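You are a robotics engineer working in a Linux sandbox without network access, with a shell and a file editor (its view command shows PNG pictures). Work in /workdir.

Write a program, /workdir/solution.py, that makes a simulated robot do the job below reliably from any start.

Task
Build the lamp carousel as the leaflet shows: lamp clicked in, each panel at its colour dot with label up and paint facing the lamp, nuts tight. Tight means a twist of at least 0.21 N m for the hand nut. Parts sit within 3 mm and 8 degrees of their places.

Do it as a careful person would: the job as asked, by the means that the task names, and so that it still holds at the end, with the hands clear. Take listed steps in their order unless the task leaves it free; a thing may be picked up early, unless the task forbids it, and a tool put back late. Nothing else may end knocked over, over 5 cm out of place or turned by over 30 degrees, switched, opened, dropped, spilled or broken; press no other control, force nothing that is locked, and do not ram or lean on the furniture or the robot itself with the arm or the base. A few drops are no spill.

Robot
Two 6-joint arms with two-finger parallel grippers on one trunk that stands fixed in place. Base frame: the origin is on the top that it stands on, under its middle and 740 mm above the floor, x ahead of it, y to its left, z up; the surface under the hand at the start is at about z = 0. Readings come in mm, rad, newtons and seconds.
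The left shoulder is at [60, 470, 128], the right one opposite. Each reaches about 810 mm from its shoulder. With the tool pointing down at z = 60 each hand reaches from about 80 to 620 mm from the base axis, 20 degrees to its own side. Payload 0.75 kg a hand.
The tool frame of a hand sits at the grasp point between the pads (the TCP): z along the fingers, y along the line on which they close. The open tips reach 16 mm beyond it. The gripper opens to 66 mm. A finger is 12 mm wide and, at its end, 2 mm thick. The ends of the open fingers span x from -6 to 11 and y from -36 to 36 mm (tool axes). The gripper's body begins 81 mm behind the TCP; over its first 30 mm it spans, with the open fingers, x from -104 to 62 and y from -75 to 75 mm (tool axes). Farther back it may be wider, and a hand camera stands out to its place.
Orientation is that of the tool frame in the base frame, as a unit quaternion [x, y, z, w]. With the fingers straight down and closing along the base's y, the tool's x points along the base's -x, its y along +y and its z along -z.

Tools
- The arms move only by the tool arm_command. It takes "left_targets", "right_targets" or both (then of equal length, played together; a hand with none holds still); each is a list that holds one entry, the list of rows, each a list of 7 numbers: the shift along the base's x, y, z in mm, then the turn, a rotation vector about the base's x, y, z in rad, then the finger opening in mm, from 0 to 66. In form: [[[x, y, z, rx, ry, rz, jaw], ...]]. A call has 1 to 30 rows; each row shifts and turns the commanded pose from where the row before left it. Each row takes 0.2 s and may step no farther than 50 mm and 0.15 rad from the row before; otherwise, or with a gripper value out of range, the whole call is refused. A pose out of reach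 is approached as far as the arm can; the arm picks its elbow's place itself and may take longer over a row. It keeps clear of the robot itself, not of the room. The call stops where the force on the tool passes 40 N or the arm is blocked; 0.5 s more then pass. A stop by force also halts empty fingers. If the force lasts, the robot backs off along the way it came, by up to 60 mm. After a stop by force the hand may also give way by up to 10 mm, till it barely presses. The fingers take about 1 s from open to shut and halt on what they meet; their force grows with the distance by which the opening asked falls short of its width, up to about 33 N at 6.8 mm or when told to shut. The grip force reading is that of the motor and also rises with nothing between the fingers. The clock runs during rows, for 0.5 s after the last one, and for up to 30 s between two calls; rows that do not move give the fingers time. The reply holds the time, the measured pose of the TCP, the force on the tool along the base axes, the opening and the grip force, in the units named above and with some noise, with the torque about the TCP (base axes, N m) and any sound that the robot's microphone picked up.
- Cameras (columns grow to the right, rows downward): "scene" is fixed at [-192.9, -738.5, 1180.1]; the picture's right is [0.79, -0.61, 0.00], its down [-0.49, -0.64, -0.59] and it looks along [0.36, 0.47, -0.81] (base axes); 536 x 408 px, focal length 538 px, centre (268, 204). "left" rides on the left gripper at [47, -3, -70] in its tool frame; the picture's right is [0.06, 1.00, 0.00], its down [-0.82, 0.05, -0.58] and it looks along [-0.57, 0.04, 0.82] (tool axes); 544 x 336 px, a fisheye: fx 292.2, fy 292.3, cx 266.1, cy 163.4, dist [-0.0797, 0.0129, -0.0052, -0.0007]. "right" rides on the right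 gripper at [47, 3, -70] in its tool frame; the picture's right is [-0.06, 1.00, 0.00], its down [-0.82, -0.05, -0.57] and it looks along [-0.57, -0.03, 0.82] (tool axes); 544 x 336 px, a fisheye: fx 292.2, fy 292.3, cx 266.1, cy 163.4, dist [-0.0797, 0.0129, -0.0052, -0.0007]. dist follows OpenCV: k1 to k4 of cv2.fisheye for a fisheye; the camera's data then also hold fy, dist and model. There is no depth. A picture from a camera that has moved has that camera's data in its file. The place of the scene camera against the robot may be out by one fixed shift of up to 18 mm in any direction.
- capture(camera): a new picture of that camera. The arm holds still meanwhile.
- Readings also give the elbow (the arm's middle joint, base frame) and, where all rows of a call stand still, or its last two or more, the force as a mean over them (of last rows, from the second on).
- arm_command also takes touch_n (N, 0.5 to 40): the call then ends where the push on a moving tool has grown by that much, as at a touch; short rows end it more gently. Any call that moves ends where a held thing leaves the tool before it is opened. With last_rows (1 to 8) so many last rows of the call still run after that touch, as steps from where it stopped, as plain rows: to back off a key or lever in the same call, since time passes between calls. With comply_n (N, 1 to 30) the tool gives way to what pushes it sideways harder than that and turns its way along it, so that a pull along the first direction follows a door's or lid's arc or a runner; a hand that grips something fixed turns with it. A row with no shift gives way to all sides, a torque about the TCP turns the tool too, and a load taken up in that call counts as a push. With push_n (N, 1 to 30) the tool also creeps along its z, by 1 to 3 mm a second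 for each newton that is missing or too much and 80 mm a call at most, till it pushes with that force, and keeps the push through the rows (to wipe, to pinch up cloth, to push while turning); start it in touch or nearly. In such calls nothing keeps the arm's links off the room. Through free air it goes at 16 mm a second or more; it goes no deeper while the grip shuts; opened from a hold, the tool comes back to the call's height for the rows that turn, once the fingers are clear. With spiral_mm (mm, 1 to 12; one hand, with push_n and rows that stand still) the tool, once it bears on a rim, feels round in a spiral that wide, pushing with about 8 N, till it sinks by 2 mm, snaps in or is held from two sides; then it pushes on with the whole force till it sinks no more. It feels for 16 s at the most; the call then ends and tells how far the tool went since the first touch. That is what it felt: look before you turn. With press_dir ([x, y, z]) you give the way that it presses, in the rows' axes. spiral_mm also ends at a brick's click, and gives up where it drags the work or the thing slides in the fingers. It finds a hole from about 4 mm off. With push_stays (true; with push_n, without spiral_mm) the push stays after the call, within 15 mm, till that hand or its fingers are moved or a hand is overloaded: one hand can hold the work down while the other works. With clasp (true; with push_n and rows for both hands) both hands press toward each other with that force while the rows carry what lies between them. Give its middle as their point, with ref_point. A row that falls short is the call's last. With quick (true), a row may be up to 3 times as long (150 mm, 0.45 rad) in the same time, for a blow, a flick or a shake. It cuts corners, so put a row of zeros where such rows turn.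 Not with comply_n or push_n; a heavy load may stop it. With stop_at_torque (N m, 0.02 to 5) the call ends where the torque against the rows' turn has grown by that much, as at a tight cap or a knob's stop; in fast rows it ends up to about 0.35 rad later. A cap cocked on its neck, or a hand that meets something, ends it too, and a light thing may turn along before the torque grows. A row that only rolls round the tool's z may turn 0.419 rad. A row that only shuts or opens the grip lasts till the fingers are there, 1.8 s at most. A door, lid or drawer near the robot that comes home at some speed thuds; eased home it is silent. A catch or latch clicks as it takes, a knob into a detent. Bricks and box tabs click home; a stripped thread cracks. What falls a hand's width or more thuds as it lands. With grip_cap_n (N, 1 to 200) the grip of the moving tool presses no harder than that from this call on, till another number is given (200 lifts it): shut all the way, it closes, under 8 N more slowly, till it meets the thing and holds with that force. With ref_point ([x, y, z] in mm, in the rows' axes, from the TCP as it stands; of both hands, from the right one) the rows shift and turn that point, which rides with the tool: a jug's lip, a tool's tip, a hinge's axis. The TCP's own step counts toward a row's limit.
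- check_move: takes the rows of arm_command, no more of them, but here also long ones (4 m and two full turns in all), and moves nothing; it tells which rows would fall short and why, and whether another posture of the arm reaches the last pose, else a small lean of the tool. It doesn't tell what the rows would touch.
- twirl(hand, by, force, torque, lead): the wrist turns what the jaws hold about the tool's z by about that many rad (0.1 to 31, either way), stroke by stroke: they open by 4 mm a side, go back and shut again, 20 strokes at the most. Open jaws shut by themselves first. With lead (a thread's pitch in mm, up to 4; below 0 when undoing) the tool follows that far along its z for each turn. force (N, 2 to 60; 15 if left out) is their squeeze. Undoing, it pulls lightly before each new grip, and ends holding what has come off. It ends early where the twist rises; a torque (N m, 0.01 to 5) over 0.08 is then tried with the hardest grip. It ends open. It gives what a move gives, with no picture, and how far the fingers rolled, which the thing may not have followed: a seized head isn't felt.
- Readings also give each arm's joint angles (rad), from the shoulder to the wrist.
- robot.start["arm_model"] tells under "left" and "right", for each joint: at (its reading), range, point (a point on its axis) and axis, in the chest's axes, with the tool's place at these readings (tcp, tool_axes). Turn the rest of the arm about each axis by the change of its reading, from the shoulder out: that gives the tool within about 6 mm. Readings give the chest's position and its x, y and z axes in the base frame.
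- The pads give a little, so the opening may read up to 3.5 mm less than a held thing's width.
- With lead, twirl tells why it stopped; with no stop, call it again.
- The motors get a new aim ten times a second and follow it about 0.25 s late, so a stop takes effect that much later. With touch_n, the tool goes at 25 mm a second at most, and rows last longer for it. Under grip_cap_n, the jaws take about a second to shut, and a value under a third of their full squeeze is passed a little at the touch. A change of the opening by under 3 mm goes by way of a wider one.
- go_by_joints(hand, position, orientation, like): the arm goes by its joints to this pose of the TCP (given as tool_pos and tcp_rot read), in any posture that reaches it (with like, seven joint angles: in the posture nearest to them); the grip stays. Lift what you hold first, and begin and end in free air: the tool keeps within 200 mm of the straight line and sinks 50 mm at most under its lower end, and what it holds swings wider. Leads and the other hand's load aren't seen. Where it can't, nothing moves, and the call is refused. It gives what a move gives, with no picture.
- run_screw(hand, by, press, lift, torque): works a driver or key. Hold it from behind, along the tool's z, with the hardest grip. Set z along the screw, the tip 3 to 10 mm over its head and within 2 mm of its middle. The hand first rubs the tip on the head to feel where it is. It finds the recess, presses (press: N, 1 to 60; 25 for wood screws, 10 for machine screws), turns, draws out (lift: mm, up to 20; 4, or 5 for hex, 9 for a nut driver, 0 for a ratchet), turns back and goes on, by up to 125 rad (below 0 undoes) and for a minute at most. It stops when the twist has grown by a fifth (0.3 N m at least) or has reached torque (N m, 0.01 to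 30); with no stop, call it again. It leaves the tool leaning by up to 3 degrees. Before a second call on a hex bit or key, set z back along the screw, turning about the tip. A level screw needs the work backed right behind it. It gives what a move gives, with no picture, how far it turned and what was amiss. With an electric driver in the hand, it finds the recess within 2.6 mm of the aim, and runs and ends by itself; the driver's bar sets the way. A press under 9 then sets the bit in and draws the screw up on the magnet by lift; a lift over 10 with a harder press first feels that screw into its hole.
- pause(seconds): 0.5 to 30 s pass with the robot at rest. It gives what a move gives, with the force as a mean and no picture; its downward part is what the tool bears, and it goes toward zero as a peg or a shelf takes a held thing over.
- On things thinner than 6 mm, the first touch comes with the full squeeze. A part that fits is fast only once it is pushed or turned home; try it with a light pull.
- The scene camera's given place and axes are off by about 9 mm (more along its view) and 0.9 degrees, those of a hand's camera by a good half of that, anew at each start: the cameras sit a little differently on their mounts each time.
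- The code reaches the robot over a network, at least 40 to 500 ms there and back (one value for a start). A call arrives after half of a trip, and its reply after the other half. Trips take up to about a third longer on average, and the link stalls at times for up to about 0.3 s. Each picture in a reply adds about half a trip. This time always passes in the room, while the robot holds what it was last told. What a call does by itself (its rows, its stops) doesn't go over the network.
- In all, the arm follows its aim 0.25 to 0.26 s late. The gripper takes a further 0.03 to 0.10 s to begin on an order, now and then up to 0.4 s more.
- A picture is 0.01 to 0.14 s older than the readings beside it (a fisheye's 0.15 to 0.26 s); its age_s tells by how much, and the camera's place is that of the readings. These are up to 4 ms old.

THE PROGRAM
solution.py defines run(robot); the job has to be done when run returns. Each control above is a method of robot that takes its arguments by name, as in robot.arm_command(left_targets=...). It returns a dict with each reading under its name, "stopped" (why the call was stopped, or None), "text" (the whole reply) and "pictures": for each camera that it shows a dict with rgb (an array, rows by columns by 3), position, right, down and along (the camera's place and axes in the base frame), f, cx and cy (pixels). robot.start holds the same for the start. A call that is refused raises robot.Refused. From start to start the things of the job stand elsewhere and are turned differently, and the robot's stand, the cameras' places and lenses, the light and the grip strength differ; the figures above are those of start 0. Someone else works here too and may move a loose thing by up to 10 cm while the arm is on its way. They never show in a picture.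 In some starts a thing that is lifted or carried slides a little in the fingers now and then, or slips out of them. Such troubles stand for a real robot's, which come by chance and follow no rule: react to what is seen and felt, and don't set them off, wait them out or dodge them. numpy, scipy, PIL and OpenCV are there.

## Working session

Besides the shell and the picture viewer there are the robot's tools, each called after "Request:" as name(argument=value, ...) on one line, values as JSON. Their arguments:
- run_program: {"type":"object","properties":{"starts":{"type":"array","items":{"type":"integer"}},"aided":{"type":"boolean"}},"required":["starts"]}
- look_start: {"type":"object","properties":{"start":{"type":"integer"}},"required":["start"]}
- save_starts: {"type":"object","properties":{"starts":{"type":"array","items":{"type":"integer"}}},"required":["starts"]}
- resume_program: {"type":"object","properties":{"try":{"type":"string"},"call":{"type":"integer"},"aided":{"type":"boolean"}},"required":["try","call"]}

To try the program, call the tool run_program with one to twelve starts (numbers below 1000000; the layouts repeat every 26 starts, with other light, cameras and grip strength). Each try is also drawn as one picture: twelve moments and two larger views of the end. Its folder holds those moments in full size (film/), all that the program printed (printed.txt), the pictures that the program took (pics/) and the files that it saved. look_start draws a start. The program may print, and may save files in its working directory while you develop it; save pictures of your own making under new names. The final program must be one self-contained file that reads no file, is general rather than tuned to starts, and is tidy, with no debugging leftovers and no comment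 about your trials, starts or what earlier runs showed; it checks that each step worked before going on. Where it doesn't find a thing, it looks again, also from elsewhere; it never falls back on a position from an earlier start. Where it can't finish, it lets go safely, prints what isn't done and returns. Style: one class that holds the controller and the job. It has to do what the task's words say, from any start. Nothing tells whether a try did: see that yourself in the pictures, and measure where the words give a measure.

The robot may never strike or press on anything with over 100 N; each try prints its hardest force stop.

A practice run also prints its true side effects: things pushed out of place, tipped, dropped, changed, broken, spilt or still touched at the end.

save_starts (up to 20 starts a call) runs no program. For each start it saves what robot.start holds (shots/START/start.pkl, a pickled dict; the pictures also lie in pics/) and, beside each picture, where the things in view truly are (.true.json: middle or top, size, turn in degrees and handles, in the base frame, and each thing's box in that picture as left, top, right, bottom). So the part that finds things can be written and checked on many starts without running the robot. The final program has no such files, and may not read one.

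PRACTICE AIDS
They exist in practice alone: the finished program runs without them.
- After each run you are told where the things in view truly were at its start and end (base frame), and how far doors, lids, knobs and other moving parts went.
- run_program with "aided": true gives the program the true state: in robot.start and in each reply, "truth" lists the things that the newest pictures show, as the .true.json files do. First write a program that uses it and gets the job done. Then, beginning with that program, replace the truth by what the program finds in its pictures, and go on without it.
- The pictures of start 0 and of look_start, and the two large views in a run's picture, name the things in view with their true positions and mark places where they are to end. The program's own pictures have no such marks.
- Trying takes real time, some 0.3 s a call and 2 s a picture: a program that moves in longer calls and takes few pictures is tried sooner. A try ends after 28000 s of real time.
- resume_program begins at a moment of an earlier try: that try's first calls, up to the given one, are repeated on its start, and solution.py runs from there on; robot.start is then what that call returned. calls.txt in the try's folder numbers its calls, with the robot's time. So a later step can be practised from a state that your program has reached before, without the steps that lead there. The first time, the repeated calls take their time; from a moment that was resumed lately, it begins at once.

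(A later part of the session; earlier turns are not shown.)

Request:
run_program(starts=[128,129,130,131,132,133], aided=true)

```text
start 128: the program ran to its end; ended at 2102 s after 1157 calls; force stops 0; side effects: none; picture: runs/026_start128/film.png
truly, at the start (base frame, mm): carousel base middle [285.0, -100.0, 77.0], turned -90.0 degrees; red exposure panel middle [276.0, 156.0, 68.0], turned -100.0 degrees; yellow exposure panel middle [212.0, 230.0, 68.0], turned -100.0 degrees; blue exposure panel middle [191.0, 108.0, 68.0], turned -100.0 degrees; orange exposure panel middle [265.0, 95.0, 68.0], turned -100.0 degrees; green exposure panel middle [205.0, 168.0, 68.0], turned -100.0 degrees; purple exposure panel middle [287.0, 217.0, 68.0], turned -100.0 degrees; narrow filter tube middle [231.0, -534.0, 57.0], turned 9.0 degrees; wide filter tube middle [445.0, -229.0, 57.0], turned -79.0 degrees; filter lid middle [444.0, -339.0, 9.0], turned -18.0 degrees; spacer tube middle [333.0, -339.0, 67.0], turned -87.0 degrees; spacer tube middle [335.0, -391.0, 67.0], turned -87.0 degrees; spacer tube middle [338.0, -443.0, 67.0], turned -87.0 degrees; top ring middle [470.0, 220.0, 17.0], turned -108.0 degrees; xenon lamp middle [330.0, -288.0, 69.0], turned -87.0 degrees; hand nut middle [116.0, -246.0, 8.0], turned -129.0 degrees
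truly, at the end (base frame, mm): carousel base middle [286.0, -105.0, 77.0], turned -91.0 degrees; red exposure panel middle [324.0, -173.0, 76.0], turned -151.0 degrees; yellow exposure panel middle [364.0, -107.0, 76.0], turned -91.0 degrees; blue exposure panel middle [327.0, -38.0, 76.0], turned -31.0 degrees; orange exposure panel middle [249.0, -36.0, 76.0], turned 29.0 degrees; green exposure panel middle [207.0, -103.0, 76.0], turned 89.0 degrees; purple exposure panel middle [244.0, -171.0, 76.0], turned 149.0 degrees; wide filter tube middle [286.0, -104.0, 73.0], turned -50.0 degrees; filter lid middle [286.0, -104.0, 132.0], turned -34.0 degrees; spacer tube middle [206.0, -56.0, 77.0], turned -33.0 degrees; spacer tube middle [284.0, -197.0, 77.0], turned -126.0 degrees; spacer tube middle [367.0, -59.0, 77.0], turned 16.0 degrees; top ring middle [285.0, -104.0, 141.0], turned -91.0 degrees; xenon lamp middle [286.0, -105.0, 79.0], turned -42.0 degrees; hand nut middle [206.0, -56.0, 152.0], turned 145.0 degrees; hand nut middle [283.0, -198.0, 152.0], turned -169.0 degrees
Trying again: the nut isn't where it was.
The carousel is built.
left to do [] calls 1157 cpu 167

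start 129: the program ran to its end; ended at 2427 s after 1184 calls; force stops 0; side effects: none; picture: runs/026_start129/film.png
truly, at the start (base frame, mm): carousel base middle [308.0, 32.0, 77.0], turned 90.0 degrees; red exposure panel middle [229.0, 298.0, 68.0], turned -73.0 degrees; yellow exposure panel middle [138.0, 336.0, 68.0], turned -73.0 degrees; blue exposure panel middle [174.0, 217.0, 68.0], turned -73.0 degrees; orange exposure panel middle [247.0, 239.0, 68.0], turned -73.0 degrees; green exposure panel middle [160.0, 278.0, 68.0], turned -73.0 degrees; purple exposure panel middle [211.0, 358.0, 68.0], turned -73.0 degrees; narrow filter tube middle [83.0, 60.0, 57.0], turned 116.0 degrees; wide filter tube middle [171.0, -191.0, 57.0], turned -90.0 degrees; filter lid middle [384.0, -132.0, 9.0], turned -130.0 degrees; spacer tube middle [268.0, -186.0, 67.0], turned -84.0 degrees; spacer tube middle [274.0, -238.0, 67.0], turned -84.0 degrees; spacer tube middle [280.0, -290.0, 67.0], turned -84.0 degrees; top ring middle [428.0, 341.0, 17.0], turned -95.0 degrees; xenon lamp middle [263.0, -134.0, 69.0], turned -84.0 degrees; hand nut middle [163.0, -43.0, 8.0], turned 157.0 degrees
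truly, at the end (base frame, mm): carousel base middle [307.0, 33.0, 77.0], turned 91.0 degrees; red exposure panel middle [267.0, 100.0, 76.0], turned 31.0 degrees; yellow exposure panel middle [230.0, 31.0, 76.0], turned 91.0 degrees; blue exposure panel middle [270.0, -35.0, 76.0], turned 151.0 degrees; orange exposure panel middle [348.0, -34.0, 76.0], turned -149.0 degrees; green exposure panel middle [386.0, 35.0, 76.0], turned -89.0 degrees; purple exposure panel middle [345.0, 101.0, 76.0], turned -29.0 degrees; wide filter tube middle [307.0, 34.0, 73.0], turned -104.0 degrees; filter lid middle [308.0, 33.0, 132.0], turned -98.0 degrees; spacer tube middle [306.0, 126.0, 77.0], turned -106.0 degrees; spacer tube middle [228.0, -15.0, 77.0], turned -104.0 degrees; spacer tube middle [389.0, -11.0, 77.0], turned -68.0 degrees; top ring middle [307.0, 34.0, 141.0], turned -149.0 degrees; xenon lamp middle [307.0, 33.0, 79.0], turned -89.0 degrees; hand nut middle [305.0, 126.0, 152.0], turned -144.0 degrees; hand nut middle [389.0, -12.0, 152.0], turned 120.0 degrees
The carousel is built.
left to do [] calls 1184 cpu 190

start 130: the program ran to its end; ended at 2608 s after 1117 calls; force stops 0; side effects: none; picture: runs/026_start130/film.png
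truly, at the start (base frame, mm): carousel base middle [191.0, -5.0, 77.0], turned -92.0 degrees; red exposure panel middle [89.0, 270.0, 68.0], turned -57.0 degrees; yellow exposure panel middle [-9.0, 280.0, 68.0], turned -57.0 degrees; blue exposure panel middle [59.0, 176.0, 68.0], turned -57.0 degrees; orange exposure panel middle [123.0, 218.0, 68.0], turned -57.0 degrees; green exposure panel middle [29.0, 230.0, 68.0], turned -57.0 degrees; purple exposure panel middle [55.0, 321.0, 68.0], turned -57.0 degrees; narrow filter tube middle [191.0, -347.0, 57.0], turned 87.0 degrees; wide filter tube middle [349.0, -95.0, 57.0], turned -73.0 degrees; filter lid middle [183.0, -244.0, 9.0], turned 173.0 degrees; spacer tube middle [267.0, -244.0, 67.0], turned -81.0 degrees; spacer tube middle [275.0, -296.0, 67.0], turned -81.0 degrees; spacer tube middle [283.0, -347.0, 67.0], turned -81.0 degrees; top ring middle [323.0, 326.0, 17.0], turned -100.0 degrees; xenon lamp middle [259.0, -193.0, 69.0], turned -81.0 degrees; hand nut middle [-44.0, -100.0, 8.0], turned 111.0 degrees
truly, at the end (base frame, mm): carousel base middle [188.0, -7.0, 77.0], turned -91.0 degrees; red exposure panel middle [226.0, -75.0, 76.0], turned -151.0 degrees; yellow exposure panel middle [266.0, -8.0, 76.0], turned -91.0 degrees; blue exposure panel middle [229.0, 59.0, 76.0], turned -31.0 degrees; orange exposure panel middle [150.0, 61.0, 76.0], turned 29.0 degrees; green exposure panel middle [110.0, -6.0, 76.0], turned 89.0 degrees; purple exposure panel middle [148.0, -74.0, 76.0], turned 149.0 degrees; wide filter tube middle [188.0, -8.0, 73.0], turned -43.0 degrees; filter lid middle [188.0, -7.0, 132.0], turned -153.0 degrees; spacer tube middle [109.0, 41.0, 77.0],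 turned -62.0 degrees; spacer tube middle [186.0, -100.0, 77.0], turned -22.0 degrees; spacer tube middle [270.0, 38.0, 77.0], turned -24.0 degrees; top ring middle [188.0, -7.0, 141.0], turned -91.0 degrees; xenon lamp middle [188.0, -7.0, 79.0], turned -61.0 degrees; hand nut middle [186.0, -100.0, 152.0], turned -74.0 degrees; hand nut middle [270.0, 37.0, 152.0], turned -9.0 degrees
Trying again: the blue panel has slipped out.
The carousel is built.
left to do [] calls 1117 cpu 233

start 131: the program ran to its end; ended at 1938 s after 1056 calls; force stops 0; side effects: none; picture: runs/026_start131/film.png
truly, at the start (base frame, mm): carousel base middle [290.0, -11.0, 77.0], turned -91.0 degrees; red exposure panel middle [229.0, 256.0, 68.0], turned -129.0 degrees; yellow exposure panel middle [208.0, 352.0, 68.0], turned -129.0 degrees; blue exposure panel middle [131.0, 255.0, 68.0], turned -129.0 degrees; orange exposure panel middle [190.0, 207.0, 68.0], turned -129.0 degrees; green exposure panel middle [173.0, 301.0, 68.0], turned -129.0 degrees; purple exposure panel middle [268.0, 304.0, 68.0], turned -129.0 degrees; narrow filter tube middle [263.0, -201.0, 57.0], turned -64.0 degrees; wide filter tube middle [251.0, -349.0, 57.0], turned -101.0 degrees; filter lid middle [487.0, -387.0, 9.0], turned -151.0 degrees; spacer tube middle [351.0, -251.0, 67.0], turned -88.0 degrees; spacer tube middle [353.0, -303.0, 67.0], turned -88.0 degrees; spacer tube middle [355.0, -355.0, 67.0], turned -88.0 degrees; top ring middle [465.0, 264.0, 17.0], turned -90.0 degrees; xenon lamp middle [350.0, -199.0, 69.0], turned -88.0 degrees; hand nut middle [80.0, -122.0, 8.0], turned -7.0 degrees
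truly, at the end (base frame, mm): carousel base middle [288.0, -12.0, 77.0], turned -91.0 degrees; red exposure panel middle [325.0, -80.0, 76.0], turned -151.0 degrees; yellow exposure panel middle [365.0, -14.0, 76.0], turned -91.0 degrees; blue exposure panel middle [328.0, 54.0, 76.0], turned -31.0 degrees; orange exposure panel middle [251.0, 57.0, 76.0], turned 29.0 degrees; green exposure panel middle [209.0, -11.0, 76.0], turned 89.0 degrees; purple exposure panel middle [247.0, -78.0, 76.0], turned 148.0 degrees; wide filter tube middle [288.0, -12.0, 73.0], turned -73.0 degrees; filter lid middle [288.0, -12.0, 132.0], turned -106.0 degrees; spacer tube middle [286.0, -105.0, 77.0], turned -23.0 degrees; spacer tube middle [209.0, 37.0, 77.0], turned -39.0 degrees; spacer tube middle [370.0, 33.0, 77.0], turned -46.0 degrees; top ring middle [288.0, -12.0, 141.0], turned -91.0 degrees; xenon lamp middle [288.0, -12.0, 79.0], turned -76.0 degrees; hand nut middle [369.0, 32.0, 152.0], turned 7.0 degrees; hand nut middle [208.0, 36.0, 152.0], turned 32.0 degrees
The carousel is built.
left to do [] calls 1056 cpu 174

start 132: the program ran to its end; ended at 2190 s after 1076 calls; force stops 0; side effects: none; picture: runs/026_start132/film.png
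truly, at the start (base frame, mm): carousel base middle [249.0, -23.0, 77.0], turned -90.0 degrees; red exposure panel middle [201.0, 270.0, 68.0], turned -88.0 degrees; yellow exposure panel middle [123.0, 330.0, 68.0], turned -88.0 degrees; blue exposure panel middle [127.0, 206.0, 68.0], turned -88.0 degrees; orange exposure panel middle [203.0, 208.0, 68.0], turned -88.0 degrees; green exposure panel middle [129.0, 268.0, 68.0], turned -88.0 degrees; purple exposure panel middle [199.0, 332.0, 68.0], turned -88.0 degrees; narrow filter tube middle [336.0, -173.0, 57.0], turned 106.0 degrees; wide filter tube middle [406.0, -88.0, 57.0], turned -145.0 degrees; filter lid middle [279.0, -283.0, 9.0], turned 179.0 degrees; spacer tube middle [425.0, -252.0, 67.0], turned -80.0 degrees; spacer tube middle [434.0, -303.0, 67.0], turned -80.0 degrees; spacer tube middle [443.0, -354.0, 67.0], turned -80.0 degrees; top ring middle [417.0, 346.0, 17.0], turned -102.0 degrees; xenon lamp middle [416.0, -200.0, 69.0], turned -80.0 degrees; hand nut middle [163.0, -186.0, 8.0], turned -154.0 degrees
truly, at the end (base frame, mm): carousel base middle [245.0, -26.0, 77.0], turned -91.0 degrees; red exposure panel middle [284.0, -94.0, 76.0], turned -151.0 degrees; yellow exposure panel middle [324.0, -26.0, 76.0], turned -91.0 degrees; blue exposure panel middle [285.0, 42.0, 76.0], turned -31.0 degrees; orange exposure panel middle [208.0, 43.0, 76.0], turned 29.0 degrees; green exposure panel middle [167.0, -24.0, 76.0], turned 89.0 degrees; purple exposure panel middle [205.0, -93.0, 76.0], turned 149.0 degrees; wide filter tube middle [245.0, -25.0, 73.0], turned -132.0 degrees; filter lid middle [245.0, -25.0, 132.0], turned -122.0 degrees; spacer tube middle [327.0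, 20.0, 77.0], turned 0.0 degrees; spacer tube middle [244.0, -118.0, 77.0], turned -111.0 degrees; spacer tube middle [166.0, 23.0, 77.0], turned -15.0 degrees; top ring middle [246.0, -25.0, 141.0], turned 149.0 degrees; xenon lamp middle [245.0, -26.0, 79.0], turned -61.0 degrees; hand nut middle [244.0, -119.0, 152.0], turned 33.0 degrees; hand nut middle [166.0, 22.0, 152.0], turned 95.0 degrees
The carousel is built.
left to do [] calls 1076 cpu 171

start 133: the program ran to its end; ended at 2191 s after 1239 calls; force stops 0; side effects: none; picture: runs/026_start133/film.png
truly, at the start (base frame, mm): carousel base middle [270.0, -21.0, 77.0], turned -91.0 degrees; red exposure panel middle [227.0, 266.0, 68.0], turned -100.0 degrees; yellow exposure panel middle [162.0, 340.0, 68.0], turned -100.0 degrees; blue exposure panel middle [141.0, 218.0, 68.0], turned -100.0 degrees; orange exposure panel middle [216.0, 205.0, 68.0], turned -100.0 degrees; green exposure panel middle [156.0, 279.0, 68.0], turned -100.0 degrees; purple exposure panel middle [237.0, 327.0, 68.0], turned -100.0 degrees; narrow filter tube middle [423.0, -118.0, 57.0], turned -43.0 degrees; wide filter tube middle [306.0, -277.0, 57.0], turned 88.0 degrees; filter lid middle [225.0, -425.0, 9.0], turned -52.0 degrees; spacer tube middle [388.0, -235.0, 67.0], turned -92.0 degrees; spacer tube middle [387.0, -287.0, 67.0], turned -92.0 degrees; spacer tube middle [385.0, -339.0, 67.0], turned -92.0 degrees; top ring middle [427.0, 295.0, 17.0], turned -94.0 degrees; xenon lamp middle [390.0, -183.0, 69.0], turned -92.0 degrees; hand nut middle [103.0, -131.0, 8.0], turned 21.0 degrees
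truly, at the end (base frame, mm): carousel base middle [268.0, -23.0, 77.0], turned -91.0 degrees; red exposure panel middle [306.0, -91.0, 76.0], turned -151.0 degrees; yellow exposure panel middle [346.0, -24.0, 76.0], turned -90.0 degrees; blue exposure panel middle [308.0, 44.0, 76.0], turned -31.0 degrees; orange exposure panel middle [231.0, 45.0, 76.0], turned 29.0 degrees; green exposure panel middle [190.0, -21.0, 76.0], turned 89.0 degrees; purple exposure panel middle [228.0, -90.0, 76.0], turned 149.0 degrees; wide filter tube middle [269.0, -23.0, 73.0], turned 105.0 degrees; filter lid middle [268.0, -22.0, 132.0], turned -22.0 degrees; spacer tube middle [189.0, 25.0, 77.0], turned -41.0 degrees; spacer tube middle [266.0, -116.0, 77.0], turned -113.0 degrees; spacer tube middle [350.0, 22.0, 77.0], turned -45.0 degrees; top ring middle [268.0, -23.0, 141.0], turned -91.0 degrees; xenon lamp middle [268.0, -23.0, 79.0], turned -76.0 degrees; hand nut middle [188.0, 25.0, 152.0], turned -25.0 degrees; hand nut middle [349.0, 22.0, 152.0], turned -162.0 degrees
The carousel is built.
left to do [] calls 1239 cpu 190
```

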